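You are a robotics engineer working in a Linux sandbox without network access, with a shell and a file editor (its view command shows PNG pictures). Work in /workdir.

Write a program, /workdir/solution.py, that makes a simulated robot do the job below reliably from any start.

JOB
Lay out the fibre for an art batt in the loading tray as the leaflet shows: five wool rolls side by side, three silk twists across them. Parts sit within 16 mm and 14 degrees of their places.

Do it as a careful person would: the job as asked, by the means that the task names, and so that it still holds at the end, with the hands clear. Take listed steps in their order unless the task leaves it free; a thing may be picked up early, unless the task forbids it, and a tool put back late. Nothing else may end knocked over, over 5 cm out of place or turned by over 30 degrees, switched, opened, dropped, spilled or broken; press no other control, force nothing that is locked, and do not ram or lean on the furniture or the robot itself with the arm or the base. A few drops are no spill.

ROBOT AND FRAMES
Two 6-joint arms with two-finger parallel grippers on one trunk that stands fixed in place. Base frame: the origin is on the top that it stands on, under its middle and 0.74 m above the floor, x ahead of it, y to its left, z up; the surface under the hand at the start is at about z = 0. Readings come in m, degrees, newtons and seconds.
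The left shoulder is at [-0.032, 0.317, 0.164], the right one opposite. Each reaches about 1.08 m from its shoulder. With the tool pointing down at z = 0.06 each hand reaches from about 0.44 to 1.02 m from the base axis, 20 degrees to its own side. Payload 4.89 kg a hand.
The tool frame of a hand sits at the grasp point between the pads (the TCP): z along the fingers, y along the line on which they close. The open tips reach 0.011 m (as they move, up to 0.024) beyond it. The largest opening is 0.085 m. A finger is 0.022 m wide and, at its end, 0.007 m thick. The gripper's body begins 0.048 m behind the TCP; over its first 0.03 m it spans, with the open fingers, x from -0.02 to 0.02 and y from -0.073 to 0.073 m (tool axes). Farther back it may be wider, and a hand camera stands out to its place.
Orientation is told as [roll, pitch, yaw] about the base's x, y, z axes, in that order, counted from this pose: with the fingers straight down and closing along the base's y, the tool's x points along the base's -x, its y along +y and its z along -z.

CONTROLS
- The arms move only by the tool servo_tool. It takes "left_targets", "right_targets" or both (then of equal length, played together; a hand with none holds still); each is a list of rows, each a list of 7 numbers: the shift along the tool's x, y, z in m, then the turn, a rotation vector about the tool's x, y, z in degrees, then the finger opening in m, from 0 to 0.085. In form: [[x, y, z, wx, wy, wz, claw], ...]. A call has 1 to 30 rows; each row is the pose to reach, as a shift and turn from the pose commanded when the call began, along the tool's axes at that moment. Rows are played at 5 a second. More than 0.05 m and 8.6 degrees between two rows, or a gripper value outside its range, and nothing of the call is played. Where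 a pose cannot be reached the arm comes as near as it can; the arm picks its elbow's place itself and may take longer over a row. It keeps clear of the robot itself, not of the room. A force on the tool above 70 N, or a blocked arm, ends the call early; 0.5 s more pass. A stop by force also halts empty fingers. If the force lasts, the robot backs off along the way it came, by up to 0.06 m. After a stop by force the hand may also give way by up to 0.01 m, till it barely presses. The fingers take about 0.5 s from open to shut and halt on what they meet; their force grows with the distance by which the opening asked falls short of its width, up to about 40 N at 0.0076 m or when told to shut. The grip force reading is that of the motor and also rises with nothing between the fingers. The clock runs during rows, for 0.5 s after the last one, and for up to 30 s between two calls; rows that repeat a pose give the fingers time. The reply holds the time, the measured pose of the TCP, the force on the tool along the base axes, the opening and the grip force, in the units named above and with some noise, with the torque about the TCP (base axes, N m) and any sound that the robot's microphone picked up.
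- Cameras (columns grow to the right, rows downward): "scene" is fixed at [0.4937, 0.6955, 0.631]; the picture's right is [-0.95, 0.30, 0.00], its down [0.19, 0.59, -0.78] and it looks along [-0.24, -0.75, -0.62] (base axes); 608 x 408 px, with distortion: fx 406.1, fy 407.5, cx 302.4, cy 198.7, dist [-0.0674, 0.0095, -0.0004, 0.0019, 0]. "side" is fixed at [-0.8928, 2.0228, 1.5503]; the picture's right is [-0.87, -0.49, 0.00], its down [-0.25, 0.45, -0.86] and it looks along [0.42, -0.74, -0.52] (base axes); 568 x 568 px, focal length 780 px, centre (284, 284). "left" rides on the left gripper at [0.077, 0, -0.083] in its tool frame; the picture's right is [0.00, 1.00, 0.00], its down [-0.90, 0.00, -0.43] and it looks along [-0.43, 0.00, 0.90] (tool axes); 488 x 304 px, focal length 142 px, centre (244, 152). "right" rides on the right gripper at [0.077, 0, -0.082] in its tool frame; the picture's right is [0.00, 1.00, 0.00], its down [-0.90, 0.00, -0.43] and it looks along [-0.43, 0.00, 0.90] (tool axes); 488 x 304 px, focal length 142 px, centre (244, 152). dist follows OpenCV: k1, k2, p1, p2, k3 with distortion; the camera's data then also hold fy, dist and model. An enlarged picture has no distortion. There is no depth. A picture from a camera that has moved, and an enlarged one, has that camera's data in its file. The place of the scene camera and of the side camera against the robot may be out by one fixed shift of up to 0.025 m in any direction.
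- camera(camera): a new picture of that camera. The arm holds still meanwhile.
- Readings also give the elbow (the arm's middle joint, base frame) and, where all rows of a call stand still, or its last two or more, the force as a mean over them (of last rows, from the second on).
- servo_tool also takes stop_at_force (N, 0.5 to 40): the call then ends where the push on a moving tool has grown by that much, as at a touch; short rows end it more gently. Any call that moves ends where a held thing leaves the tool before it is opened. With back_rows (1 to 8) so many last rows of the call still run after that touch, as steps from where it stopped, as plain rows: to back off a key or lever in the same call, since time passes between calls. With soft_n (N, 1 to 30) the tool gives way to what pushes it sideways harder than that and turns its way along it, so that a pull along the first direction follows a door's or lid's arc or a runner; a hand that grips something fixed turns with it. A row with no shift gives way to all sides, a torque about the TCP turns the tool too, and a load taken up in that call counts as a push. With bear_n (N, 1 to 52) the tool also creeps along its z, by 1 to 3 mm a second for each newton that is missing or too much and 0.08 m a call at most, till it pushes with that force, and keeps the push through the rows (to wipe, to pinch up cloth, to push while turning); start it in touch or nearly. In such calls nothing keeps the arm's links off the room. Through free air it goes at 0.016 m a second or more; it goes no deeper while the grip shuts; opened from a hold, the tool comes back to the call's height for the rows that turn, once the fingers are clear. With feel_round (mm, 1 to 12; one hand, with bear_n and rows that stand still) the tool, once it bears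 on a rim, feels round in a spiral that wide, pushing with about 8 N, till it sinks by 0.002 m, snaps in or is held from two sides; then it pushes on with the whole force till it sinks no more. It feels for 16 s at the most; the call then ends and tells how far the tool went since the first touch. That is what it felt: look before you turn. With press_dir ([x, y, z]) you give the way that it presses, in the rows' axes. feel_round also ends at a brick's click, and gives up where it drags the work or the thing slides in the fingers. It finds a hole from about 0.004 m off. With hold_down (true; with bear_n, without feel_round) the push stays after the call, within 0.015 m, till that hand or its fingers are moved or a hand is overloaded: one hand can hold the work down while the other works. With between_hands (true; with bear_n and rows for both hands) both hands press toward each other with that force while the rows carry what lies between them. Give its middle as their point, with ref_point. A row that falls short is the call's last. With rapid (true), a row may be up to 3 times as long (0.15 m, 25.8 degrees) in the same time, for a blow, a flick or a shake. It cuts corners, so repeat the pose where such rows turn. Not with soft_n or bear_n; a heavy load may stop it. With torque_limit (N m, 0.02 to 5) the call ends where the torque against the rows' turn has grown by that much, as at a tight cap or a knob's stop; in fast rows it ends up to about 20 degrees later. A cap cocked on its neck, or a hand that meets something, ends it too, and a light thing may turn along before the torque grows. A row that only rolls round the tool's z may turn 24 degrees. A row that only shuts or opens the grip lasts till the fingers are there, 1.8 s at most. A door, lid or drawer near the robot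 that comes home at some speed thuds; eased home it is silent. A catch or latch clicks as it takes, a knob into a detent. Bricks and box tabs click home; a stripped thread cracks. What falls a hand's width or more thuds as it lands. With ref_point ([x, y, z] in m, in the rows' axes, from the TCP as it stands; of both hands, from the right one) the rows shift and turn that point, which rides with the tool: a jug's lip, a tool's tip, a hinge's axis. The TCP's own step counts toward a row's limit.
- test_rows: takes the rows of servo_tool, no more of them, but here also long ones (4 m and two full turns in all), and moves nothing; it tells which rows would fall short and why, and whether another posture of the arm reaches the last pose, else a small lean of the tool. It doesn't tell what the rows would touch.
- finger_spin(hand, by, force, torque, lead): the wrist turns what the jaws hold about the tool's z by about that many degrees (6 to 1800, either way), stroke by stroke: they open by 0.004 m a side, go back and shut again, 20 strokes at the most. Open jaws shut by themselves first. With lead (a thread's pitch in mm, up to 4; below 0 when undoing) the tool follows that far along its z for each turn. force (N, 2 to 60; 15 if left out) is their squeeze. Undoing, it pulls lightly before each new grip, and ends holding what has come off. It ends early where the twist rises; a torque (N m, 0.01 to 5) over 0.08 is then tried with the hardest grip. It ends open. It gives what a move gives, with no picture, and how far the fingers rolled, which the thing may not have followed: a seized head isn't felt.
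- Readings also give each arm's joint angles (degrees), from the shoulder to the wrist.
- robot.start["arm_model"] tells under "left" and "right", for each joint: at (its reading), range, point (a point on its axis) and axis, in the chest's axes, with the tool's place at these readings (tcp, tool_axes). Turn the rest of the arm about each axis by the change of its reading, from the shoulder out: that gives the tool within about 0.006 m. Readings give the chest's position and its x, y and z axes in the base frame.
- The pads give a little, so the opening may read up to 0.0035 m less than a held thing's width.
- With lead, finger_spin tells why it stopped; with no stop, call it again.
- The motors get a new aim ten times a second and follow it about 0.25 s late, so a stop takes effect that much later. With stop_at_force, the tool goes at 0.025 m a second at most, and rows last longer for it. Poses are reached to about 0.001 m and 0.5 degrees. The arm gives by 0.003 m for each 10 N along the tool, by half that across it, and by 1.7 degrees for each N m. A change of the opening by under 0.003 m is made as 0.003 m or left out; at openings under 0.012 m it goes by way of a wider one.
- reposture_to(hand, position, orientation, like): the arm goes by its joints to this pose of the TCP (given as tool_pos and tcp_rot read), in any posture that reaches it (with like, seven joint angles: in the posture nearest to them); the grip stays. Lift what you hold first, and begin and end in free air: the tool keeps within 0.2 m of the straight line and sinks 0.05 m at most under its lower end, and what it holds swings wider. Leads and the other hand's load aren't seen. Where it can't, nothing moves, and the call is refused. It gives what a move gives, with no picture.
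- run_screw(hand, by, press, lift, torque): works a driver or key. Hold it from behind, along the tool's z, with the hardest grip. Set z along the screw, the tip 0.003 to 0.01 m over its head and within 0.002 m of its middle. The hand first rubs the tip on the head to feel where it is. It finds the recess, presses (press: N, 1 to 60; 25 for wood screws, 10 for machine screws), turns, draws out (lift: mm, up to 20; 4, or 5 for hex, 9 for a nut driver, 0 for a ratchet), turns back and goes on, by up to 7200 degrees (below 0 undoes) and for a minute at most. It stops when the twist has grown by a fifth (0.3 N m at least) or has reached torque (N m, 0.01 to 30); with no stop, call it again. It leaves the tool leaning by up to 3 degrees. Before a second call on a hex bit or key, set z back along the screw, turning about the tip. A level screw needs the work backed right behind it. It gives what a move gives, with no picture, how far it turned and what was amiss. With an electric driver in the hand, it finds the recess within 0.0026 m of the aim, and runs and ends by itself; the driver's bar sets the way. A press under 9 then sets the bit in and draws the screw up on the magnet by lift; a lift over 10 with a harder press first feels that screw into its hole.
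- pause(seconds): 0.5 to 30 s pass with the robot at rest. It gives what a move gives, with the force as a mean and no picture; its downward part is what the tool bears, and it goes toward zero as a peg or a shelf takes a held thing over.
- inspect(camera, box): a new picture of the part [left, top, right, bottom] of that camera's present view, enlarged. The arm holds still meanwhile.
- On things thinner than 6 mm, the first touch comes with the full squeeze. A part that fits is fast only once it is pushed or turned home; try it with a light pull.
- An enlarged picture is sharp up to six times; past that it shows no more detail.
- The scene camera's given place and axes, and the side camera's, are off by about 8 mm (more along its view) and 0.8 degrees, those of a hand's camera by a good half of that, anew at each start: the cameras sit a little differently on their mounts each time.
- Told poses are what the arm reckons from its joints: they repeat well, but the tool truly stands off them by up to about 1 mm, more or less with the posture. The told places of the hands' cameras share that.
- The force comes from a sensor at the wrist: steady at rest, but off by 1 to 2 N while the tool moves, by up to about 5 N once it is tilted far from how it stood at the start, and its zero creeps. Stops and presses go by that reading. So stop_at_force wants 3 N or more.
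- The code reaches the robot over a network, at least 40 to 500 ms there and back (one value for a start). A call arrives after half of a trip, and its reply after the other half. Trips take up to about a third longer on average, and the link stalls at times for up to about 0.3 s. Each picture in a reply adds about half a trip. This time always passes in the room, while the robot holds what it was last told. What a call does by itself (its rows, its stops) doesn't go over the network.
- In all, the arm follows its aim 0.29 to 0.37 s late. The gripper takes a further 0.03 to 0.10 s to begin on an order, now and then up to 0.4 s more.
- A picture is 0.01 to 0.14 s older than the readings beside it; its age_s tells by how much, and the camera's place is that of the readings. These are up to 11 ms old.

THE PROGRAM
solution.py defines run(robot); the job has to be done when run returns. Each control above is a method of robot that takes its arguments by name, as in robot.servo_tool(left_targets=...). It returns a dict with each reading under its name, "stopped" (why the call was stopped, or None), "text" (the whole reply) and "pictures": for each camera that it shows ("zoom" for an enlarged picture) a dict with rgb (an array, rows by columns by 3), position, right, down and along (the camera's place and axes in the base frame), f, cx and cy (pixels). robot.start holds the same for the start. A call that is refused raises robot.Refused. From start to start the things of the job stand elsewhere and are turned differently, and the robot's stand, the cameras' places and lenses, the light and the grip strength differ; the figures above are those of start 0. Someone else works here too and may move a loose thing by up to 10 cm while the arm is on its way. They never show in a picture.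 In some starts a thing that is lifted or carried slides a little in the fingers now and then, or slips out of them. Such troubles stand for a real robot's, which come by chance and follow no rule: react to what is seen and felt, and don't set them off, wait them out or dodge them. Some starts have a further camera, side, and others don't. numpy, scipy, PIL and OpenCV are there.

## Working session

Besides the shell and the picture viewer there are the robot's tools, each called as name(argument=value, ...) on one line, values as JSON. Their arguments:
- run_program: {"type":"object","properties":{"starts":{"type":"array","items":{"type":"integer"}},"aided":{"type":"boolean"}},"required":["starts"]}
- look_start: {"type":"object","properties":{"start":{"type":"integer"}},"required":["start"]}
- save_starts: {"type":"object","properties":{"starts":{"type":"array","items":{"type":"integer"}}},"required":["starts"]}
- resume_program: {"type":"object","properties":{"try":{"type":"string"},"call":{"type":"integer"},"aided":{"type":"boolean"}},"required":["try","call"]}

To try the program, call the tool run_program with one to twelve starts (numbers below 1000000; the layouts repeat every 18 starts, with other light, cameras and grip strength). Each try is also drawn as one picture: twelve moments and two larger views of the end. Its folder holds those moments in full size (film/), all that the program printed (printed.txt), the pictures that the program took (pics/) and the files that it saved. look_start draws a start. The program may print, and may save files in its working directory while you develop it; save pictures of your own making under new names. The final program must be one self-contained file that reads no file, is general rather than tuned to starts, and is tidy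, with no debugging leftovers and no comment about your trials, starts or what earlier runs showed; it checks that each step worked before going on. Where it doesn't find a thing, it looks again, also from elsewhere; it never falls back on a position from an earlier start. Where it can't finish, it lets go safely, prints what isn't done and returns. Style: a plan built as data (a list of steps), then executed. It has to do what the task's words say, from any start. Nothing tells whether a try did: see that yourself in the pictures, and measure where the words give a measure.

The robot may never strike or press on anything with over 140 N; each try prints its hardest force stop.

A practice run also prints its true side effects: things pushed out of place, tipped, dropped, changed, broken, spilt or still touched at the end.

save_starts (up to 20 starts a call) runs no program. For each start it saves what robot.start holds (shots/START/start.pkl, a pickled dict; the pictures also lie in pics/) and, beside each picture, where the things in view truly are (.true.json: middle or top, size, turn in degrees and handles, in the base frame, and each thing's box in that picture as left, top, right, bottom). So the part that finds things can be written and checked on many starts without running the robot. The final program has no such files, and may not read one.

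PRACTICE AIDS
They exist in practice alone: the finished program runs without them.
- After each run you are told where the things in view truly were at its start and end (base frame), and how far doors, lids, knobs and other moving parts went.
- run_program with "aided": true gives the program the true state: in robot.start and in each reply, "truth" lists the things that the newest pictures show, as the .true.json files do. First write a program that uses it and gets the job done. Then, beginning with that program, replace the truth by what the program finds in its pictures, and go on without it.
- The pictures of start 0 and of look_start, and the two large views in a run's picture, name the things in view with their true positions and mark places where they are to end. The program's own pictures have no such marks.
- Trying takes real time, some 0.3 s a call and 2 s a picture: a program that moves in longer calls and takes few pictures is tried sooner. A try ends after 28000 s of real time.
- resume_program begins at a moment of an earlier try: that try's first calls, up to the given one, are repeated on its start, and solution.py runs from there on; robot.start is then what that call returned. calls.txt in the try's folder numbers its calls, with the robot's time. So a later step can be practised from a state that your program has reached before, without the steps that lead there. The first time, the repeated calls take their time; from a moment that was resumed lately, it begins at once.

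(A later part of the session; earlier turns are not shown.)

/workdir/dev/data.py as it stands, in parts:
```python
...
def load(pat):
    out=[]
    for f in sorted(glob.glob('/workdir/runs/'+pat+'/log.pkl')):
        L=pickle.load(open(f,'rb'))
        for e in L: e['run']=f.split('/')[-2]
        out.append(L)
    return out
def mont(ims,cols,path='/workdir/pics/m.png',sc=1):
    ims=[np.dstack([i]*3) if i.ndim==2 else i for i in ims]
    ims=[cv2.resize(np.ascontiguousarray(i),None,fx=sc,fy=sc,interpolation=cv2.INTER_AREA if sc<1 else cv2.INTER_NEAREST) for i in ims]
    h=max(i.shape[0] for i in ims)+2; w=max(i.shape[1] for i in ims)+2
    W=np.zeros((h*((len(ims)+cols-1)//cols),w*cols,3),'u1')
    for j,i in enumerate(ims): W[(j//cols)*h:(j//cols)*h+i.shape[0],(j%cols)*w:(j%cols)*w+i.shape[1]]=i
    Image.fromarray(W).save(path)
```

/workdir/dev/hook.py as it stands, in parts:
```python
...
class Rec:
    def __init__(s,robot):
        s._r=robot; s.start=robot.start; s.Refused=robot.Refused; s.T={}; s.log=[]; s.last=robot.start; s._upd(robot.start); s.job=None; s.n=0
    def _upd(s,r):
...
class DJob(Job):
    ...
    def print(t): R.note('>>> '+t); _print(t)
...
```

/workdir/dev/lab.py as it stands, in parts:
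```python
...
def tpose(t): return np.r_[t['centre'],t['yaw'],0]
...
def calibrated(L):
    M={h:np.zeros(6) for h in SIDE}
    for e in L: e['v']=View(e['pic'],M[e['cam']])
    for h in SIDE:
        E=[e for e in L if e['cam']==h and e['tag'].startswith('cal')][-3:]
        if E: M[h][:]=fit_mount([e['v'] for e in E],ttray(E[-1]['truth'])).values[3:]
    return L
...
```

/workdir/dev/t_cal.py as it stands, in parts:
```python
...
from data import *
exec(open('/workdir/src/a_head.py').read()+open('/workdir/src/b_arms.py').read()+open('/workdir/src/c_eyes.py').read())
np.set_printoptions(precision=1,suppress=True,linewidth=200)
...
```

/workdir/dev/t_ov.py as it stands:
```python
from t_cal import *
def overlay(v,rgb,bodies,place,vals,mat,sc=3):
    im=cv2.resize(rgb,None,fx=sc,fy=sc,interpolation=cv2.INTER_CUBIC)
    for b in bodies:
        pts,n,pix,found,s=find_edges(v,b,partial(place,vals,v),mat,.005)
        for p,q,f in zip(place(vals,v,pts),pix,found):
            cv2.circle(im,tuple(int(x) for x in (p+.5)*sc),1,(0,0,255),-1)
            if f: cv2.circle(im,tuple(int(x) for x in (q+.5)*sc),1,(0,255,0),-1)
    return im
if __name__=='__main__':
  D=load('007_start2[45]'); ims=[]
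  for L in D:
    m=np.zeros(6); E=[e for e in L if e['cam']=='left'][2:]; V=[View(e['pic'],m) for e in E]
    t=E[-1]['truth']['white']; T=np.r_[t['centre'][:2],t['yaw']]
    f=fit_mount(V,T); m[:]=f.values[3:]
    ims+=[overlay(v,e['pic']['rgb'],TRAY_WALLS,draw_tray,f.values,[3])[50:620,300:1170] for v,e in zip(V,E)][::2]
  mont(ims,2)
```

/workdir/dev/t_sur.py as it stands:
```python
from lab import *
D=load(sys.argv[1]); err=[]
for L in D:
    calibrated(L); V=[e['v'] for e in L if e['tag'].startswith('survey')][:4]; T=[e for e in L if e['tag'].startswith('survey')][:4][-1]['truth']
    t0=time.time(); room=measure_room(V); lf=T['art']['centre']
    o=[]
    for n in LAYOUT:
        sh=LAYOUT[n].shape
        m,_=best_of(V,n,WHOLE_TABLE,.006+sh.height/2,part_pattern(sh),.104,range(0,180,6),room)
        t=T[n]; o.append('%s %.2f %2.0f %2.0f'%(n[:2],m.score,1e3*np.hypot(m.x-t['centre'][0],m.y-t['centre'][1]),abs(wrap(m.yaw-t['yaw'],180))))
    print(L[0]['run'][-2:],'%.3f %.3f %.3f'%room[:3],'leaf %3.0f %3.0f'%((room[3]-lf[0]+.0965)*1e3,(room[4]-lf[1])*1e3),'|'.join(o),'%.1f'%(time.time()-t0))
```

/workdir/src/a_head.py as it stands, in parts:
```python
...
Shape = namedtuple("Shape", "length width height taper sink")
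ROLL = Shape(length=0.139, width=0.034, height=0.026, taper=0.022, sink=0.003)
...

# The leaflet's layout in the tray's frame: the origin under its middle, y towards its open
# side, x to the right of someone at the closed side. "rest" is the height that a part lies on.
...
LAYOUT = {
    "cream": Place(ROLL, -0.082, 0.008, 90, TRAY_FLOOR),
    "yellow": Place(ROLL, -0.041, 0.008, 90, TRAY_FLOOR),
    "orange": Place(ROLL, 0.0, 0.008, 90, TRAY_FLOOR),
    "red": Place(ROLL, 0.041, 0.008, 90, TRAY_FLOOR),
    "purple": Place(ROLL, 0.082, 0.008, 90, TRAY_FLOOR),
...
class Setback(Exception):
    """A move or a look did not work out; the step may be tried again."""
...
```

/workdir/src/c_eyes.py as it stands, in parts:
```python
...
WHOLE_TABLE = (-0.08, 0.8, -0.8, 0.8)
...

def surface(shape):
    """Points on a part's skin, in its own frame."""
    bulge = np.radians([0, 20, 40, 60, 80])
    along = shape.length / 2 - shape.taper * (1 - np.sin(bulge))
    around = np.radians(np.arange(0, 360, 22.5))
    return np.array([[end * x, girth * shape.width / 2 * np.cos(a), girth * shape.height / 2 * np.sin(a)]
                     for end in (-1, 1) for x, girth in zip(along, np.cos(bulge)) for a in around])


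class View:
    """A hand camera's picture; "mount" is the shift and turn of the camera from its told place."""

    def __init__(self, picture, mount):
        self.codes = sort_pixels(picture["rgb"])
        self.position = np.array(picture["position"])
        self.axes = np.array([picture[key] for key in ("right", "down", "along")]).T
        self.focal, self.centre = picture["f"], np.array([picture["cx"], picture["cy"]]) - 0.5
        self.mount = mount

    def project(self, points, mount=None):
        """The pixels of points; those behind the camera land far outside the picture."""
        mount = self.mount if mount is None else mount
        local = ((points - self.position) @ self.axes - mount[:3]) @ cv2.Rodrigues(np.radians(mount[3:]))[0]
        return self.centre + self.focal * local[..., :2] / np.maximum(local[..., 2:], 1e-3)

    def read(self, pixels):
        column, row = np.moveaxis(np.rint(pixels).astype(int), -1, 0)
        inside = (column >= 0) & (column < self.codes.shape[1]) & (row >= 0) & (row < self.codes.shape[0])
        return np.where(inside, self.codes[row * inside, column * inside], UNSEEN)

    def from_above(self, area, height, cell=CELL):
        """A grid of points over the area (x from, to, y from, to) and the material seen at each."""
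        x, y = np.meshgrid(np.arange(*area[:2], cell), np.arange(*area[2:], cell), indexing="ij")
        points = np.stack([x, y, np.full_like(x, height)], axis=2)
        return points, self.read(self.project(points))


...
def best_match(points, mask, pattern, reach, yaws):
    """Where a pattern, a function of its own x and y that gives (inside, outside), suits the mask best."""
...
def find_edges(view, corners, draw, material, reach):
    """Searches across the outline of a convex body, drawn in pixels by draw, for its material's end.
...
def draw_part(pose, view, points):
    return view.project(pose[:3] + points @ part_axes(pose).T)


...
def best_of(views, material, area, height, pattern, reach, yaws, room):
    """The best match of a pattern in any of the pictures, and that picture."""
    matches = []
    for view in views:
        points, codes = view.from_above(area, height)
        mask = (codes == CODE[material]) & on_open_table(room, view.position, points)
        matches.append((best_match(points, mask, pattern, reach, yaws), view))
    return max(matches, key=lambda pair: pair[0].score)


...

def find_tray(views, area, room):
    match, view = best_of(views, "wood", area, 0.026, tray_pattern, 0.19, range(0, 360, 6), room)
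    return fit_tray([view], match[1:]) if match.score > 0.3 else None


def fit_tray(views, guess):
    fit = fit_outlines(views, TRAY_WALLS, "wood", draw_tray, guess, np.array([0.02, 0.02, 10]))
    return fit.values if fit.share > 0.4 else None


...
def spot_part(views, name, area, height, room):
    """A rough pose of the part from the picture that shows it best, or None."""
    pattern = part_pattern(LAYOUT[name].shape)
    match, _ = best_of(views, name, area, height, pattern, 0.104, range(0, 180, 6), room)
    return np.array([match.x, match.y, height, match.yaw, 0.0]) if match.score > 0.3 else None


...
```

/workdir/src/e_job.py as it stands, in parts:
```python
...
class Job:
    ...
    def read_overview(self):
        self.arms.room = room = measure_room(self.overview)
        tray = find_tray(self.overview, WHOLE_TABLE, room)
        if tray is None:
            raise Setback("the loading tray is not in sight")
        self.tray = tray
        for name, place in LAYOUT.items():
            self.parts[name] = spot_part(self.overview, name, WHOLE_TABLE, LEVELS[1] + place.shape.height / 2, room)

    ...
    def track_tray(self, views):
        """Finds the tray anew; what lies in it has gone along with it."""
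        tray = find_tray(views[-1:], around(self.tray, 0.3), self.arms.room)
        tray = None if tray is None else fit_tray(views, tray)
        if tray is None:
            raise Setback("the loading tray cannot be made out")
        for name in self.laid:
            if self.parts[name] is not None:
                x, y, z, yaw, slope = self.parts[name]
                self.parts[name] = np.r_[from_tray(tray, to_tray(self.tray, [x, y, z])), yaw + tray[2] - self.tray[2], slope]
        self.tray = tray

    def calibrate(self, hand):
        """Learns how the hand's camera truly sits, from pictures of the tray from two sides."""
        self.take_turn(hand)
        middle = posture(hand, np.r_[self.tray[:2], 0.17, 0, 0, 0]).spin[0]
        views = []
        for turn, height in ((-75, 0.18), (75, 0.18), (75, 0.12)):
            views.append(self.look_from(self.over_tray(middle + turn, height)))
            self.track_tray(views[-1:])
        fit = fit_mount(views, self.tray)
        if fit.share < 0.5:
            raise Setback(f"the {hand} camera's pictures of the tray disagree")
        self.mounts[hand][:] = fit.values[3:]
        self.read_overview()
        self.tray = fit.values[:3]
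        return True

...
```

View /workdir/pics/m.png

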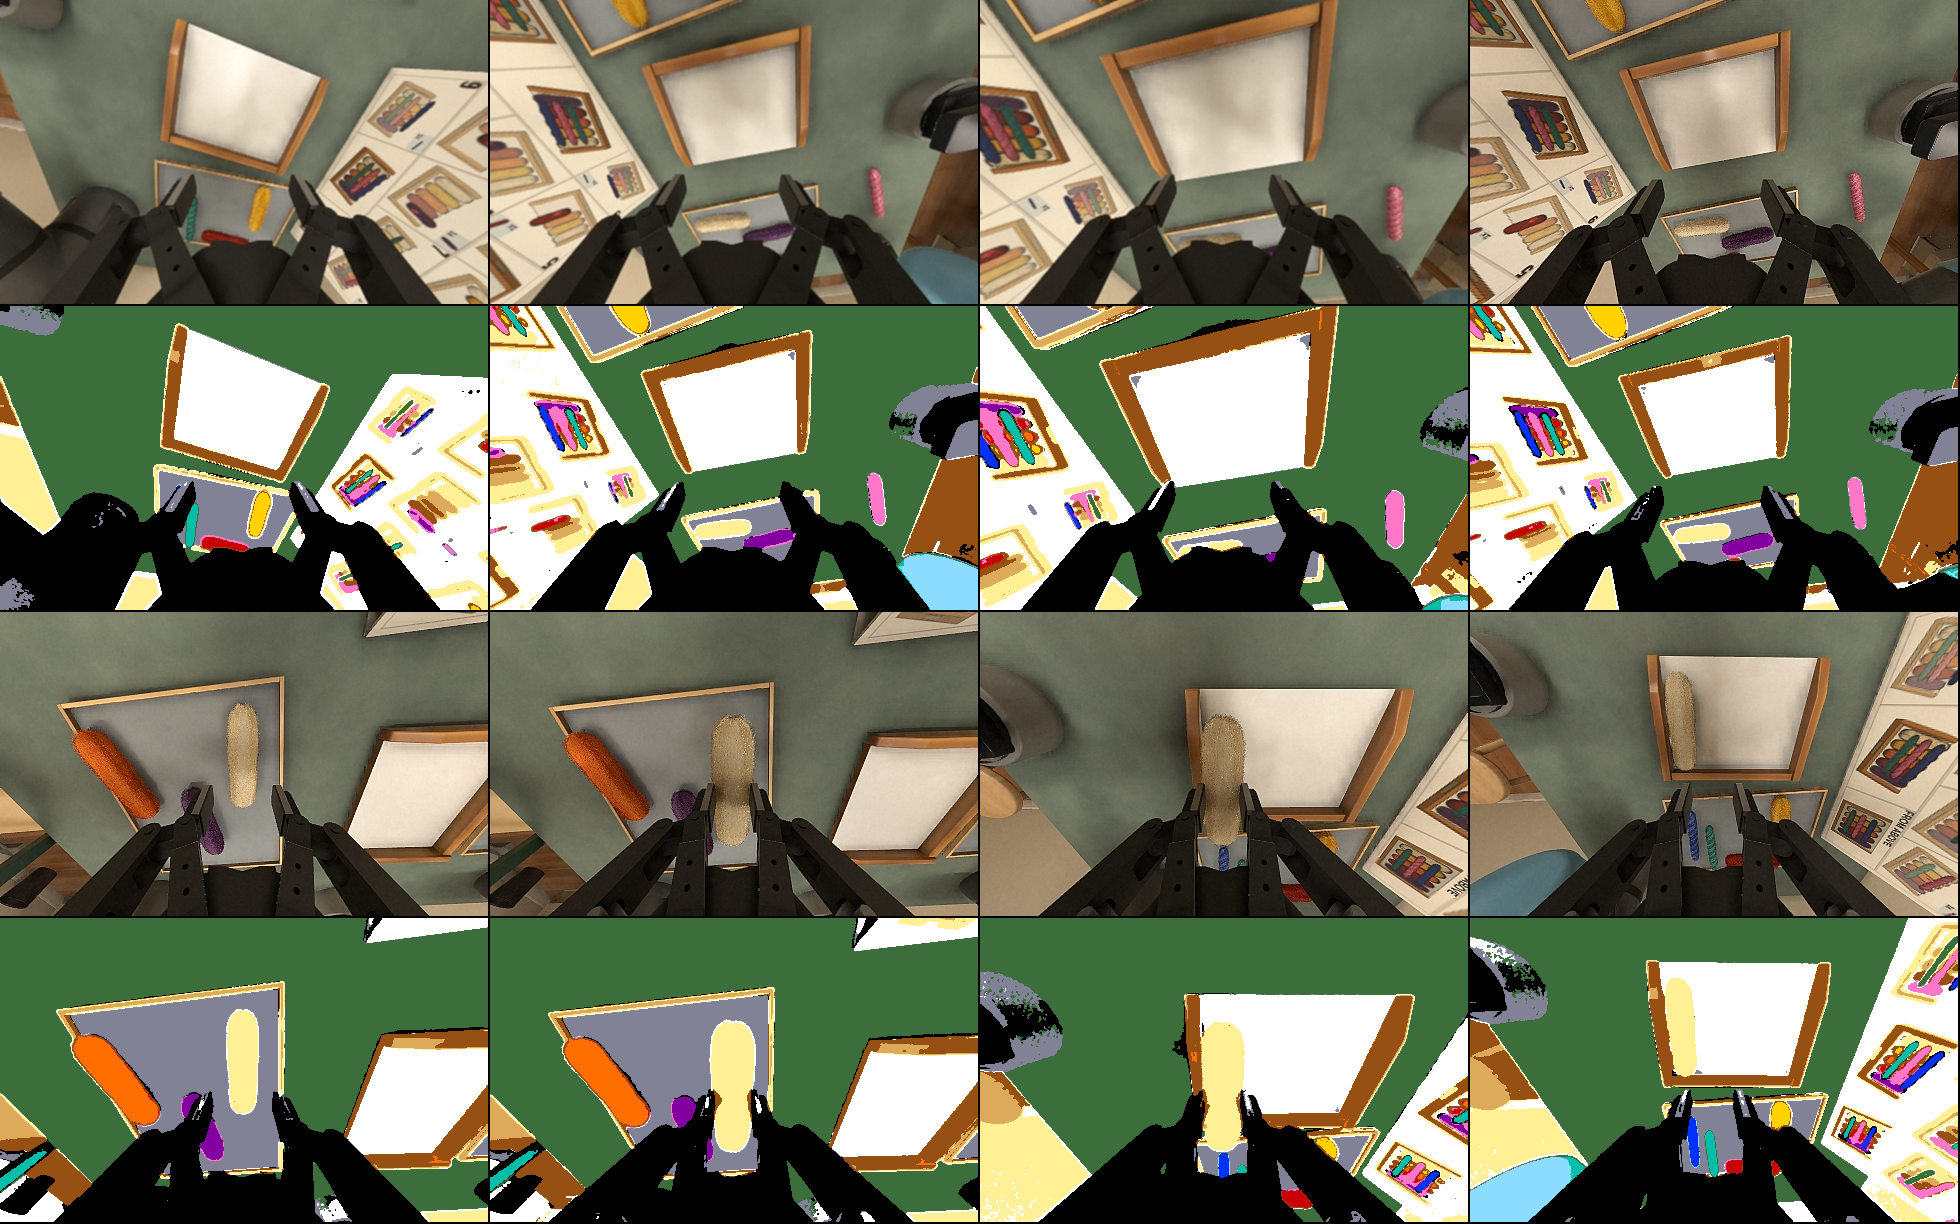

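```bash
cd /workdir/dev && cat > t_shape.py <<'E'
from t_ov import *
from lab import *
from scipy.optimize import least_squares
def views_of(L):
    M={e['cam']:e['mount'] for e in L} if 'mount' in L[0] else None
    if M is None: return calibrated(L)
    for e in L: e['v']=View(e['pic'],M[e['cam']])
    return L
def tp(t): return tpose(t)
def shapefit(items,sh):
    x=np.array([*sh[:4],0.])
    def body(x): return surface(Shape(*x[:4],0))+[0,0,x[4]]
    for it in range(4):
        S=[]
        for v,n,p in items:
            pts,nr,pix,f,s=find_edges(v,body(x),partial(draw_part,p,v),n,.008)
            if f.sum()>55: S.append((v,p,nr[f],pix[f]))
        def res(x):
            b=body(x); return np.concatenate([((draw_part(p,v,b)@nr.T).max(0)-(pix*nr).sum(1)) for v,p,nr,pix in S])
        r=least_squares(res,x,loss='soft_l1',diff_step=1e-3,x_scale=1e-3); x=r.x
    return x*1e3,len(S),np.std(r.fun)
if __name__=='__main__':
    D=[views_of(L) for p in sys.argv[1:] for L in load(p)]
    for n in LAYOUT:
      for tags in (('cal',),('app',)):
        it=[(e['v'],n,tp(e['truth'][n])) for L in D for e in L if e['tag'][:3] in tags and n in e['fresh'] and e['truth'][n]['tilt']==0 and (lambda d:np.linalg.norm(d)<.3 and d@e['v'].axes[:,2]>.1)(e['truth'][n]['centre']-e['v'].position)][:40]
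        if len(it)>2:
            try: print(n,tags,*shapefit(it,LAYOUT[n].shape))
            except Exception as ex: print(n,ex)
    L=D[-2]; ims=[]
    for e in L[16:18]:
        im=e['pic']['rgb']
        ims.append(overlay(e['v'],im,[surface(ROLL)],draw_part,tp(e['truth']['cream']),'cream',4)[250:900,100:1300])
    mont(ims,1)
E
python t_shape.py '007_*' '008_*'
```

```text
cream ('app',) [146.5  38.2  35.   25.6   2.3] 40 0.7289372689347021
yellow ('cal',) [139.9  41.2  27.9  20.4   0.8] 2 1.0844339571048833
yellow need at least one array to concatenate
orange need at least one array to concatenate
purple ('app',) [143.6  35.9  34.2  25.1   0.3] 2 0.8293280311812716
```

View /workdir/pics/m.png

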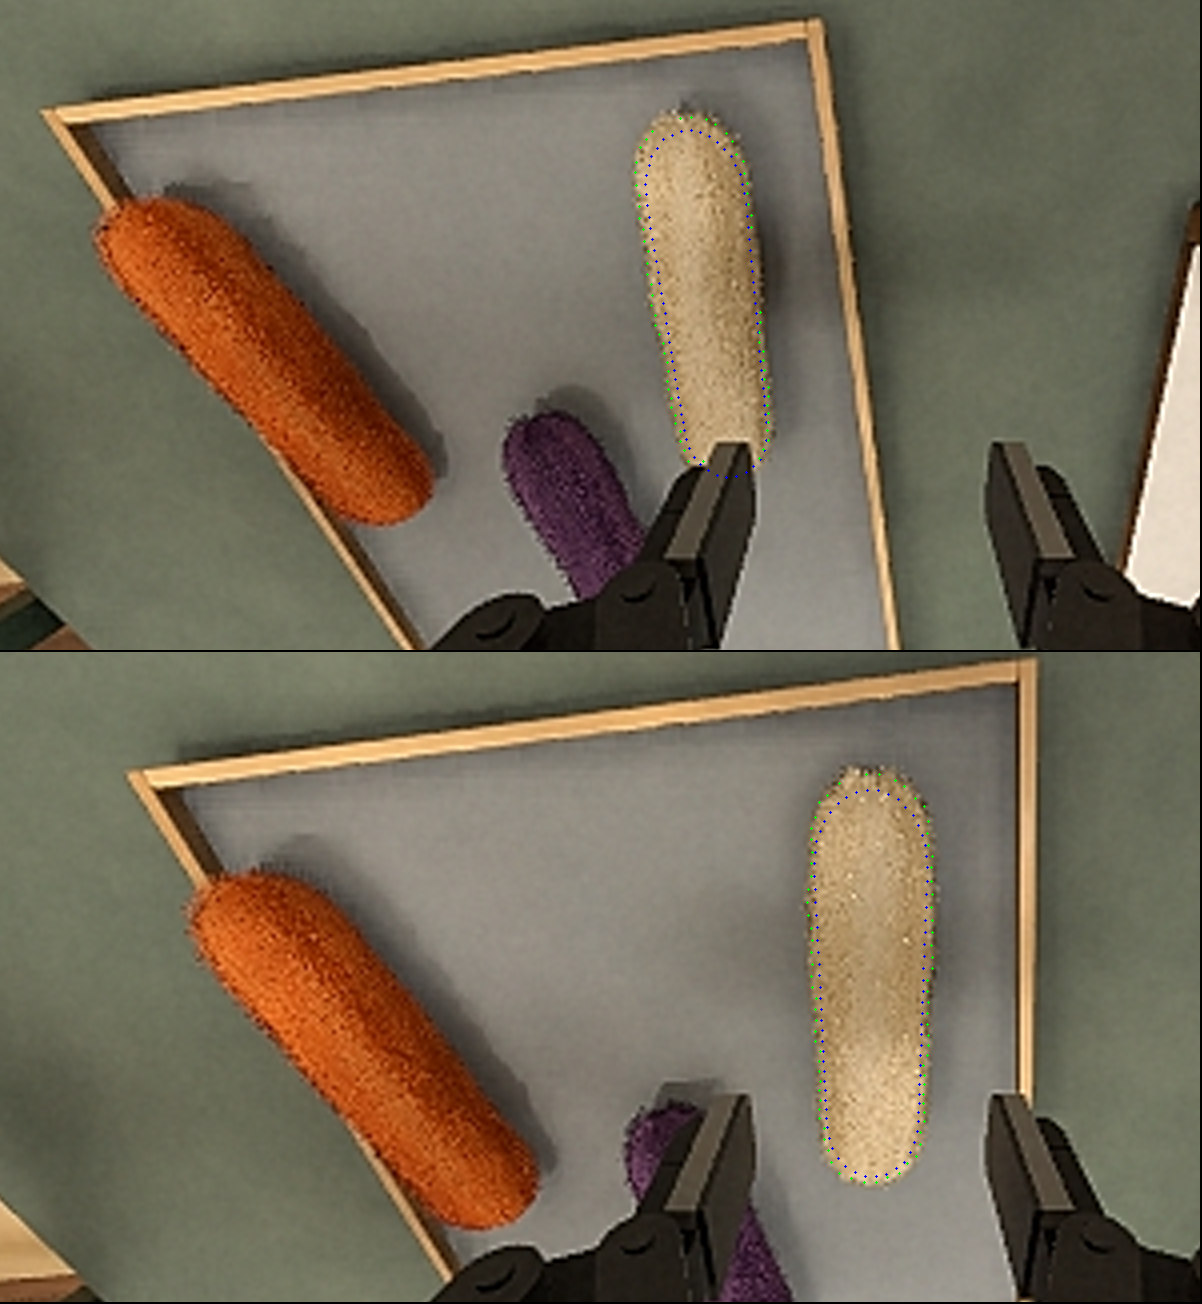

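```bash
cd /workdir && python - <<'E'
s=open('src/a_head.py').read()
a=s.index('Shape = '); b=s.index("# The leaflet's layout")
s=s[:a]+'''# The solid size, how far under its middle the fingertips go, and the size that it looks with its fuzz.
Shape = namedtuple("Shape", "length width height taper sink looks")
ROLL = Shape(length=0.139, width=0.034, height=0.026, taper=0.023, sink=0.003, looks=(0.146, 0.0385, 0.032))
TWIST = Shape(length=0.168, width=0.020, height=0.016, taper=0.020, sink=0.005, looks=(0.17, 0.021, 0.017))

'''+s[b:]
open('src/a_head.py','w').write(s)
s=open('src/c_eyes.py').read()
a=s.index('def surface'); b=s.index('class View')
s=s[:a]+'''def surface(shape):
    """Points on a part's visible skin, in its own frame."""
    length, width, height = shape.looks
    bulge = np.radians([0, 20, 40, 60, 80])
    along = length / 2 - shape.taper * (1 - np.sin(bulge))
    around = np.radians(np.arange(0, 360, 22.5))
    return np.array([[end * x, girth * width / 2 * np.cos(a), girth * height / 2 * np.sin(a)]
                     for end in (-1, 1) for x, girth in zip(along, np.cos(bulge)) for a in around])


'''+s[b:]
s=s.replace('''def find_tray(views, area, room):
    match, view = best_of(views, "wood", area, 0.026, tray_pattern, 0.19, range(0, 360, 6), room)
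    return fit_tray([view], match[1:]) if match.score > 0.3 else None
''','''def spot_tray(views, area, room):
    """A rough pose of the loading tray."""
    match = best_of(views, "wood", area, 0.026, tray_pattern, 0.19, range(0, 360, 4), room)
    if match.score < 0.25:
        raise Setback("the loading tray is not in sight")
    return np.array(match[1:])
''').replace('''    return fit.values if fit.share > 0.4 else None
''','''    if fit.share < 0.25:
        raise Setback("the loading tray cannot be made out")
    return fit.values
''')
s=s.replace("matches.append((best_match(points, mask, pattern, reach, yaws), view))\n    return max(matches, key=lambda pair: pair[0].score)","matches.append(best_match(points, mask, pattern, reach, yaws))\n    return max(matches)").replace("any of the pictures, and that picture.","any of the pictures.").replace("match, _ = best_of","match = best_of")
open('src/c_eyes.py','w').write(s)
s=open('src/e_job.py').read()
s=s.replace('''        tray = find_tray(self.overview, WHOLE_TABLE, room)
        if tray is None:
            raise Setback("the loading tray is not in sight")
        self.tray = tray
''','''        self.tray = spot_tray(self.overview, WHOLE_TABLE, room)
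''').replace('''        tray = find_tray(views[-1:], around(self.tray, 0.3), self.arms.room)
        tray = None if tray is None else fit_tray(views, tray)
        if tray is None:
            raise Setback("the loading tray cannot be made out")
''','''        tray = fit_tray(views, spot_tray(views[-1:], around(self.tray, 0.3), self.arms.room))
''').replace('''            self.track_tray(views[-1:])
''','''            self.tray = spot_tray(views[-1:], around(self.tray, 0.3), self.arms.room)
''')
open('src/e_job.py','w').write(s)
s=open('dev/t_sur.py').read().replace("m,_=best_of","m=best_of"); open('dev/t_sur.py','w').write(s)
E
cat > dev/cheat.py <<'E'
_fit_part=fit_part
def fit_part(views,name,guess):
    p=_fit_part(views,name,guess); R=Rec.me
    if p is not None and name in R.T and R.T[name]['tilt']<2: p[2]=R.T[name]['centre'][2]; p[4]=0
    return p
E
sed -i 's/s._r=robot; s.start/Rec.me=s; s._r=robot; s.start/' dev/hook.py
cat src/*.py dev/hook.py dev/cheat.py > solution.py; python -c "import solution"
```

```text
(no output)
```

run_program(starts=[36,37,38,39], aided=true)

```text
start 36: the program ran to its end; ended at 880 s after 784 calls; force stops 0; side effects: none; picture: runs/009_start36/film.png
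truly, at the start (base frame, m): white loading tray middle [0.329, -0.086, 0.017], turned -4.0 degrees; cream wool roll middle [0.432, 0.18, 0.019], turned -6.0 degrees; yellow wool roll middle [0.432, -0.303, 0.019], turned 96.0 degrees; orange wool roll middle [0.425, 0.35, 0.019], turned 13.0 degrees; red wool roll middle [0.378, -0.441, 0.019], turned -7.0 degrees; purple wool roll middle [0.327, 0.255, 0.019], turned 6.0 degrees; teal silk twist middle [0.274, -0.394, 0.014], turned -89.0 degrees; pink silk twist middle [0.047, 0.198, 0.008], turned 103.0 degrees; blue silk twist middle [0.232, -0.348, 0.014], turned -93.0 degrees; second fibre tray middle [0.352, -0.356, 0.007], turned -89.0 degrees; art batt leaflet middle [0.648, -0.167, 0.133], turned -90.0 degrees
truly, at the end (base frame, m): white loading tray middle [0.33, -0.086, 0.017], turned -4.0 degrees; cream wool roll middle [0.245, -0.075, 0.027], turned 85.0 degrees; yellow wool roll middle [0.284, -0.078, 0.027], turned 86.0 degrees; orange wool roll middle [0.328, -0.081, 0.027], turned 86.0 degrees; red wool roll middle [0.365, -0.08, 0.027], turned 86.0 degrees; purple wool roll middle [0.415, -0.085, 0.027], turned 87.0 degrees; teal silk twist middle [0.429, 0.181, 0.014], turned 174.0 degrees; pink silk twist middle [0.432, -0.294, 0.018], turned -84.0 degrees; blue silk twist middle [0.417, 0.348, 0.014], turned 13.0 degrees
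lay: the pink part has slipped out
lay: the pink part has slipped out
Stopped at 'lay blue'. Not in place: orange, red, teal, pink, blue.

start 37: the program ran to its end; ended at 398 s after 346 calls; force stops 0; side effects: none; picture: runs/009_start37/film.png
truly, at the start (base frame, m): white loading tray middle [0.326, -0.055, 0.017], turned 157.0 degrees; cream wool roll middle [0.439, 0.224, 0.019], turned 85.0 degrees; yellow wool roll middle [0.432, -0.295, 0.019], turned -3.0 degrees; orange wool roll middle [0.432, 0.33, 0.019], turned 0.0 degrees; red wool roll middle [0.435, -0.433, 0.02], turned -55.0 degrees; purple wool roll middle [0.327, 0.255, 0.019], turned 6.0 degrees; teal silk twist middle [0.302, -0.365, 0.014], turned -88.0 degrees; pink silk twist middle [0.088, 0.217, 0.008], turned 85.0 degrees; blue silk twist middle [0.175, -0.345, 0.008], turned 92.0 degrees; art batt leaflet middle [0.64, -0.055, 0.133], turned -90.0 degrees; second fibre tray middle [0.357, -0.365, 0.007], turned -90.0 degrees; first fibre tray middle [0.357, 0.255, 0.007], turned -90.0 degrees
truly, at the end (base frame, m): white loading tray middle [0.325, -0.055, 0.017], turned 157.0 degrees; cream wool roll middle [0.4, -0.097, 0.027], turned 65.0 degrees; yellow wool roll middle [0.365, -0.08, 0.027], turned 66.0 degrees; orange wool roll middle [0.325, -0.063, 0.027], turned 67.0 degrees; red wool roll middle [0.29, -0.05, 0.027], turned -113.0 degrees; purple wool roll middle [0.246, -0.031, 0.027], turned 67.0 degrees; teal silk twist middle [0.299, -0.364, 0.014], turned -87.0 degrees; pink silk twist middle [0.088, 0.217, 0.008], turned 85.0 degrees; blue silk twist middle [0.175, -0.345, 0.008], turned 92.0 degrees
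lay: the left arm was stopped: stopped in row 3 (left hand): the held thing left the tool; the commanded pose is now the measured one
lay: the fingers missed the teal part
lay: the fingers missed the teal part
lay: the left arm was stopped: stopped in row 4 (left hand): the held thing left the tool; the commanded pose is now the measured one
lay: the fingers missed the teal part
lay: the fingers missed the teal part
lay: the fingers missed the teal part
lay: the fingers missed the teal part
lay: the fingers missed the teal part
lay: the fingers missed the teal part
Stopped at 'lay teal'. Not in place: teal, pink, blue.

start 38: the program ran to its end; ended at 408 s after 363 calls; force stops 0; side effects: none; picture: runs/009_start38/film.png
truly, at the start (base frame, m): white loading tray middle [0.316, 0.042, 0.017], turned 32.0 degrees; cream wool roll middle [0.412, 0.317, 0.019], turned -10.0 degrees; yellow wool roll middle [0.39, -0.206, 0.019], turned -5.0 degrees; orange wool roll middle [0.423, 0.467, 0.019], turned -4.0 degrees; red wool roll middle [0.401, -0.299, 0.019], turned 1.0 degrees; purple wool roll middle [0.313, 0.399, 0.019], turned 2.0 degrees; teal silk twist middle [0.258, -0.273, 0.014], turned -90.0 degrees; pink silk twist middle [0.208, 0.407, 0.014], turned -95.0 degrees; blue silk twist middle [0.192, -0.245, 0.014], turned -86.0 degrees; first fibre tray middle [0.343, 0.397, 0.007], turned -94.0 degrees; second fibre tray middle [0.313, -0.274, 0.007], turned -92.0 degrees
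truly, at the end (base frame, m): white loading tray middle [0.318, 0.044, 0.017], turned 32.0 degrees; cream wool roll middle [0.243, 0.003, 0.027], turned 122.0 degrees; yellow wool roll middle [0.278, 0.026, 0.027], turned -58.0 degrees; orange wool roll middle [0.312, 0.047, 0.027], turned -58.0 degrees; red wool roll middle [0.342, 0.068, 0.027], turned -58.0 degrees; purple wool roll middle [0.382, 0.095, 0.027], turned -58.0 degrees; teal silk twist middle [0.254, -0.274, 0.014], turned -90.0 degrees; pink silk twist middle [0.208, 0.407, 0.014], turned -95.0 degrees; blue silk twist middle [0.192, -0.245, 0.014], turned -86.0 degrees
truly, parts that move: brown carton left wall turns from 90 (shut) to 0 (open) degrees: 2 at the start, 2 to 2 on the way, 2 at the end; brown carton left bottom flap turns from 90 (shut) to 0 (open) degrees: 0 at the start, 0 to 0 on the way, 0 at the end; brown carton left top flap turns from 90 (shut) to 0 (open) degrees: 0 at the start, 0 to 0 on the way, 0 at the end
lay: the right arm was stopped: stopped in row 4 (right hand): the held thing left the tool; the commanded pose is now the measured one
lay: the right arm was stopped: stopped in row 4 (right hand): the held thing left the tool; the commanded pose is now the measured one
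lay: the fingers missed the teal part
lay: the fingers missed the teal part
lay: the right arm was stopped: stopped in row 4 (right hand): the held thing left the tool; the commanded pose is now the measured one
lay: the fingers missed the teal part
lay: the right arm was stopped: stopped in row 4 (right hand): the held thing left the tool; the commanded pose is now the measured one
lay: the fingers missed the teal part
lay: the right arm was stopped: stopped in row 4 (right hand): the held thing left the tool; the commanded pose is now the measured one
lay: the fingers missed the teal part
Stopped at 'lay teal'. Not in place: teal, pink, blue.

start 39: the program ran to its end; ended at 535 s after 496 calls; force stops 0; side effects: none; picture: runs/009_start39/film.png
truly, at the start (base frame, m): white loading tray middle [0.417, -0.078, 0.017], turned -81.0 degrees; cream wool roll middle [0.4, 0.174, 0.019], turned 8.0 degrees; yellow wool roll middle [0.428, -0.304, 0.019], turned -6.0 degrees; orange wool roll middle [0.432, 0.33, 0.019], turned 0.0 degrees; red wool roll middle [0.449, -0.457, 0.02], turned -156.0 degrees; purple wool roll middle [0.327, 0.255, 0.019], turned 6.0 degrees; teal silk twist middle [0.295, -0.367, 0.014], turned -91.0 degrees; pink silk twist middle [0.075, 0.247, 0.008], turned -63.0 degrees; blue silk twist middle [0.23, -0.353, 0.014], turned -97.0 degrees; art batt leaflet middle [0.644, -0.049, 0.133], turned -92.0 degrees; second fibre tray middle [0.349, -0.37, 0.007], turned -93.0 degrees
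truly, at the end (base frame, m): white loading tray middle [0.417, -0.078, 0.017], turned -81.0 degrees; cream wool roll middle [0.411, 0.008, 0.027], turned 8.0 degrees; yellow wool roll middle [0.417, -0.036, 0.027], turned 8.0 degrees; orange wool roll middle [0.424, -0.078, 0.027], turned 9.0 degrees; red wool roll middle [0.43, -0.119, 0.027], turned -172.0 degrees; purple wool roll middle [0.435, -0.16, 0.027], turned 9.0 degrees; teal silk twist middle [0.386, -0.284, 0.014], turned 180.0 degrees; pink silk twist middle [0.075, 0.247, 0.008], turned -63.0 degrees; blue silk twist middle [0.23, -0.353, 0.014], turned -97.0 degrees
lay: the fingers missed the teal part
lay: the left arm was stopped: stopped in row 4 (left hand): the held thing left the tool; the commanded pose is now the measured one
lay: the fingers missed the teal part
lay: the teal part has slipped out
while letting go: the right arm was stopped: stopped in row 13 (right hand): the held thing left the tool; the commanded pose is now the measured one
Stopped at 'lay teal'. Not in place: teal, pink, blue.
```

```bash
cd /workdir && grep -v "changed by as much" runs/009_start36/notes.txt | cut -c1-170 | head -64; echo; grep -v "changed by as much" runs/009_start38/notes.txt | sed -n 30,42p | cut -c1-170; cd dev; python t_shape.py '009_*' 2>&1 | grep app
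```

```text
[44 p12 t62] grasp cream left at [0.433 0.18  0.019] c0.0 yaw-186 roll0 pitch0 off0 gaps[43 43] err(1.1 0.1 0.0|-0.1 sl0.0/0)
[50 p12 t70]   descend short -0.3
[53 p13 t74]   held cream w0.0339 [-0.1  0.7 21.3  0.3  1.2]  err(1.1 -0.6 -1.3|0.1 sl1.1/1)
[56 p14 t78]   held cream w0.0339 [-1.1  0.8 21.3  0.1  2.5]  err(0.1 -1.2 -1.5|0.2 sl1.2/1)
[60 p14 t83]   descend short 3.3
[68 p16 t89]   check cr(-0 -1 0|-0)
[76 p18 t98] grasp yellow right at [ 0.433 -0.301  0.019] c0.0 yaw96 roll0 pitch0 off0 gaps[43 43] err(1.8 -1.1 0.0|0.2 sl0.0/0)
[82 p18 t105]   descend short -0.2
[85 p19 t108]   held yellow w0.0339 [ 1.  -0.2 23.6 -0.6  3.2]  err(0.7 -0.5 -4.3|0.4 sl3.1/0)
[88 p20 t111]   held yellow w0.0339 [ 0.7 -0.3 23.7  0.1  3.2]  err(0.5 -0.8 -4.7|0.2 sl0.2/3)
[92 p20 t116]   descend short 4.5
[100 p22 t122]   check cr(-4 -0 0|0) ye(-1 0 0|1)
[108 p24 t130] grasp orange left at [0.427 0.35  0.019] c0.0 yaw13 roll0 pitch0 off0 gaps[43 43] err(2.5 -0.1 0.0|0.0 sl0.0/0)
[114 p24 t137]   descend short -0.6
[117 p25 t140]   held orange w0.0339 [ 0.8 -0.4 21.1  0.5  0.8]  err(1.8 -0.0 -1.7|0.3 sl0.8/1)
[120 p26 t144]   held orange w0.0339 [ 1.9  0.2 19.8  0.7 -0.1]  err(0.6 -0.3 -0.8|0.2 sl-0.8/1)
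[124 p26 t150]   descend short 4.7
[132 p28 t155]   check cr(-4 -1 0|0) ye(-7 -2 0|0) or(2 -1 0|-0)
[142 p30 t167] grasp red right at [ 0.378 -0.443  0.019] c0.0 yaw-188 roll0 pitch0 off0 gaps[43 43] err(-0.1 -2.0 0.0|-0.6 sl0.0/0)
[148 p30 t175]   descend short -0.6
[151 p31 t178]   held red w0.0339 [-0.7  0.8 22.8  0.1  2.3]  err(-0.2 -0.4 -3.6|-0.5 sl2.2/1)
[154 p32 t182]   held red w0.0339 [-2.9  0.7 23.1 -0.3  2.8]  err(-2.7 -0.9 -4.1|0.0 sl0.2/3)
[158 p32 t188]   descend short 5.2
[166 p34 t193]   check cr(-5 -1 0|-1) ye(-8 -4 0|-1) or(-3 -4 0|-1) re(3 0 0|0)
[174 p36 t202] grasp purple left at [0.329 0.255 0.019] c0.0 yaw6 roll0 pitch0 off0 gaps[43 43] err(2.3 -0.6 0.0|0.0 sl0.0/0)
[180 p36 t209]   descend short 0.3
[183 p37 t213]   held purple w0.0339 [-0.  -0.6 21.9  0.2  1.2]  err(2.0 -0.5 -1.1|-0.1 sl1.0/1)
[186 p38 t216]   held purple w0.0339 [ 0.7 -0.4 21.2  0.3 -0.1]  err(0.9 -1.0 -0.5|0.3 sl-1.4/2)
[190 p38 t222]   descend short 6.3
[198 p40 t227]   check cr(-4 -1 0|-0) ye(-7 -1 0|1) or(-2 -1 0|-0) re(-6 2 0|-0) pu(1 0 0|-2)
[206 p42 t236] grasp teal left at [ 0.276 -0.391  0.014] c3.1 yaw91 roll0 pitch0 off0 gaps[24 49] err(-3.1 1.9 0.0|0.2 sl0.0/0)
[214 p42 t248]   descend short 0.2
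[217 p43 t251]   held teal w0.0157 [ 8.2 -0.3 29.5  0.  11.9]  err(5.6 1.1 -10.1|-0.1 sl11.8/1)
[220 p44 t255]   held teal w0.0157 [10.3 -0.3 36.8  0.  17.2]  err(10.0 0.6 -15.4|0.6 sl5.5/12)
[224 p44 t260]   descend short 0.0
[232 p46 t268]   check cr(-4 -1 0|0) ye(-7 -1 0|1) or(-2 -1 0|-0) re(-6 2 0|-0) pu(2 0 0|-2) te(9 -1 0|-0)
[238 p48 t272] grasp pink left at [0.049 0.194 0.008] c1.7 yaw103 roll0 pitch-10 off0 gaps[49 49] err(-4.2 -0.7 0.0|0.1 sl0.0/0)
[244 p48 t280]   descend short 0.3
[246 p48 t282] >>> lay: the pink part has slipped out
[252 p50 t285] grasp pink left at [0.056 0.195 0.008] c1.8 yaw103 roll0 pitch-10 off0 gaps[49 49] err(-4.4 -0.8 0.0|0.4 sl0.0/0)
[258 p50 t293]   descend short 0.0
[260 p50 t296] >>> lay: the pink part has slipped out
[266 p52 t298] grasp pink left at [0.05  0.194 0.008] c1.7 yaw105 roll0 pitch-10 off0 gaps[49 49] err(-4.8 -1.1 0.0|0.2 sl0.0/0)
[272 p52 t306]   descend short -0.1
[275 p53 t308]   held pink w0.0157 [-2.5 -0.3 29.7  0.4 -0.7]  err(0.4 -0.6 -9.0|0.0 sl9.6/0)
[278 p54 t313]   held pink w0.0157 [-4.5 -0.5 38.1  0.1  3.1]  err(1.3 -0.4 -16.3|0.1 sl3.9/10)
[282 p54 t317]   descend short 0.2
[290 p56 t324]   check cr(-4 -1 0|-0) ye(-6 -4 0|-0) or!(-2 -1 0|-0) re!(-6 2 0|-0) pu!(3 33 0|1) te(10 -2 0|-0) pi(-3 0 0|0)
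[300 p58 t337] grasp teal right at [ 0.339 -0.121  0.048] c0.2 yaw176 roll0 pitch0 off0 gaps[49 20] err(-2.9 1.3 0.0|-0.1 sl0.0/0)
[306 p58 t344]   descend short 0.4
[309 p59 t346]   held teal w0.0157 [ 0.4  0.8 30.1  0.2 10.8]  err(-2.8 0.2 -11.4|-0.1 sl10.9/0)
[312 p60 t349]   held teal w0.0157 [ 0.5  0.8 36.2 -0.1 13.4]  err(-6.0 0.6 -15.2|-0.3 sl2.4/11)
[316 p60 t355]   descend short 0.7
[324 p62 t362]   check cr(-5 -1 0|-0) ye(-7 -1 0|1) or(-1 -0 0|-1) re(-5 2 0|-1) pu(3 1 0|-3) pi(-4 -1 0|-1)
[334 p64 t374] grasp teal left at [0.434 0.18  0.014] c0.0 yaw-186 roll0 pitch0 off0 gaps[39 49] err(-3.7 0.5 0.0|-0.0 sl0.0/0)
[340 p64 t382]   descend short 0.0
[343 p65 t385]   held teal w0.0157 [ 1.1  0.7 30.5 -0.1 11.4]  err(-4.9 0.4 -11.1|-0.1 sl11.2/1)
[346 p66 t388]   held teal w0.0157 [ 3.   0.8 37.7  0.1 18.1]  err(-9.9 1.0 -17.4|0.4 sl6.8/11)
[349 p67 t389]   held teal w0.0157 [ 4.4  0.7 42.1 -0.  19.6]  err(-14.7 0.4 -19.9|0.4 sl1.6/18)
[353 p67 t394]   descend short -0.3
[361 p69 t401]   check cr!(-5 -1 -0|-0) ye(-7 -3 -0|-1) or(-2 -4 -0|-1) re!(-2 17 -0|3) pu(3 -2 -0|2) te(-8 -1 -0|0) pi(-3 1 -0|0)
[371 p71 t413] grasp teal right at [ 0.32  -0.119  0.048] c0.4 yaw-3 roll0 pitch0 off0 gaps[19 49] err(-1.3 1.0 0.0|0.6 sl0.0/0)
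[379 p71 t425]   descend short -0.1
[382 p72 t428]   held teal w0.0157 [ 3.5 -0.6 30.2 -0.2 11.9]  err(1.1 0.4 -11.2|0.3 sl11.8/0)

[200 p40 t228]   check cr(-5 -3 0|0) ye(-5 -4 0|-1) or(-3 -5 0|-0) re(-7 -2 0|1) pu(2 -1 0|2)
[208 p42 t237] grasp teal right at [ 0.257 -0.27   0.014] c1.5 yaw90 roll0 pitch10 off0 gaps[44 49] err(-3.4 -0.9 0.0|0.3 sl0.0/0)
[216 p42 t249]   descend short 0.0
[217 p42 t251] stop stopped in row 2 (right hand): the held thing left the tool; the commanded pose is now the measured one
[218 p42 t252] stop stopped in row 4 (right hand): the held thing left the tool; the commanded pose is now the measured one
[218 p42 t252] >>> lay: the right arm was stopped: stopped in row 4 (right hand): the held thing left the tool; the commanded pose is now the measured one
[225 p44 t256] grasp teal right at [ 0.256 -0.274  0.014] c1.9 yaw91 roll0 pitch10 off0 gaps[42 49] err(0.9 -0.8 0.0|-0.4 sl0.0/0)
[231 p44 t264]   descend short -0.1
[232 p44 t265] stop stopped in row 2 (right hand): the held thing left the tool; the commanded pose is now the measured one
[233 p44 t266] stop stopped in row 4 (right hand): the held thing left the tool; the commanded pose is now the measured one
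[233 p44 t266] >>> lay: the right arm was stopped: stopped in row 4 (right hand): the held thing left the tool; the commanded pose is now the measured one
[240 p46 t270] grasp teal right at [ 0.256 -0.274  0.014] c1.9 yaw-90 roll0 pitch-10 off0 gaps[49 42] err(1.4 -0.7 0.0|-0.5 sl0.0/0)
[248 p46 t283]   descend short -0.1
```

```bash
cd /workdir/dev && sed -i 's/x=np.array(\[\*sh\[:4\],0.\])/x=np.array([*sh.looks,sh.taper,0.])/; s/surface(Shape(\*x\[:4\],0))/surface(Shape(0,0,0,x[3],0,x[:3]))/; s/for tags in ((.cal.,),(.app.,))/for tags in (("app",),)/' t_shape.py && python - <<'E'
s=open('t_shape.py').read()
s=s[:s.index("    L=D[-2]")]+'''    L=D[0]; ims=[]
    for i in (40,41,42,54,55,68):
        e=L[i]; ims.append(cv2.resize(e['pic']['rgb'],None,fx=2.5,fy=2.5,interpolation=cv2.INTER_CUBIC)[30:630,300:930])
    ims+=[cv2.resize(PAL[L[i]['v'].codes],None,fx=2.5,fy=2.5,interpolation=0)[30:630,300:930] for i in (42,54,55)]
    mont(ims,3)
'''
s=s.replace("<.3 and d@e['v'].axes[:,2]>.1)(e['truth'][n]['centre']-e['v'].position)][:40]","<.26 and d@e['v'].axes[:,2]>.1)(e['truth'][n]['centre']-e['v'].position) and e['truth'][n]['centre'][2]<.021][:40]")
open('t_shape.py','w').write(s)
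E
python t_shape.py '009_*'
```

```text
cream ('app',) [145.4  37.8  30.1  25.1   0.4] 8 0.8543471807176878
yellow ('app',) [144.6  35.6  31.6  27.2   3.3] 8 0.8150928216311238
orange ('app',) [143.7  35.9  31.9  26.5   1.6] 12 1.0836449294854653
red ('app',) [145.5  37.3  39.2  26.3  -1.7] 7 1.2131837946740005
purple ('app',) [143.   36.3  35.   25.3   1.1] 15 0.7748808635865365
teal ('app',) [175.7  22.3  20.1  28.5   1.6] 36 0.951334431394846
pink ('app',) [178.   23.5  25.9  24.5  -0.4] 8 0.6965174077035928
blue ('app',) [175.4  21.3   0.   25.8   4.2] 34 1.3843123984255403
```

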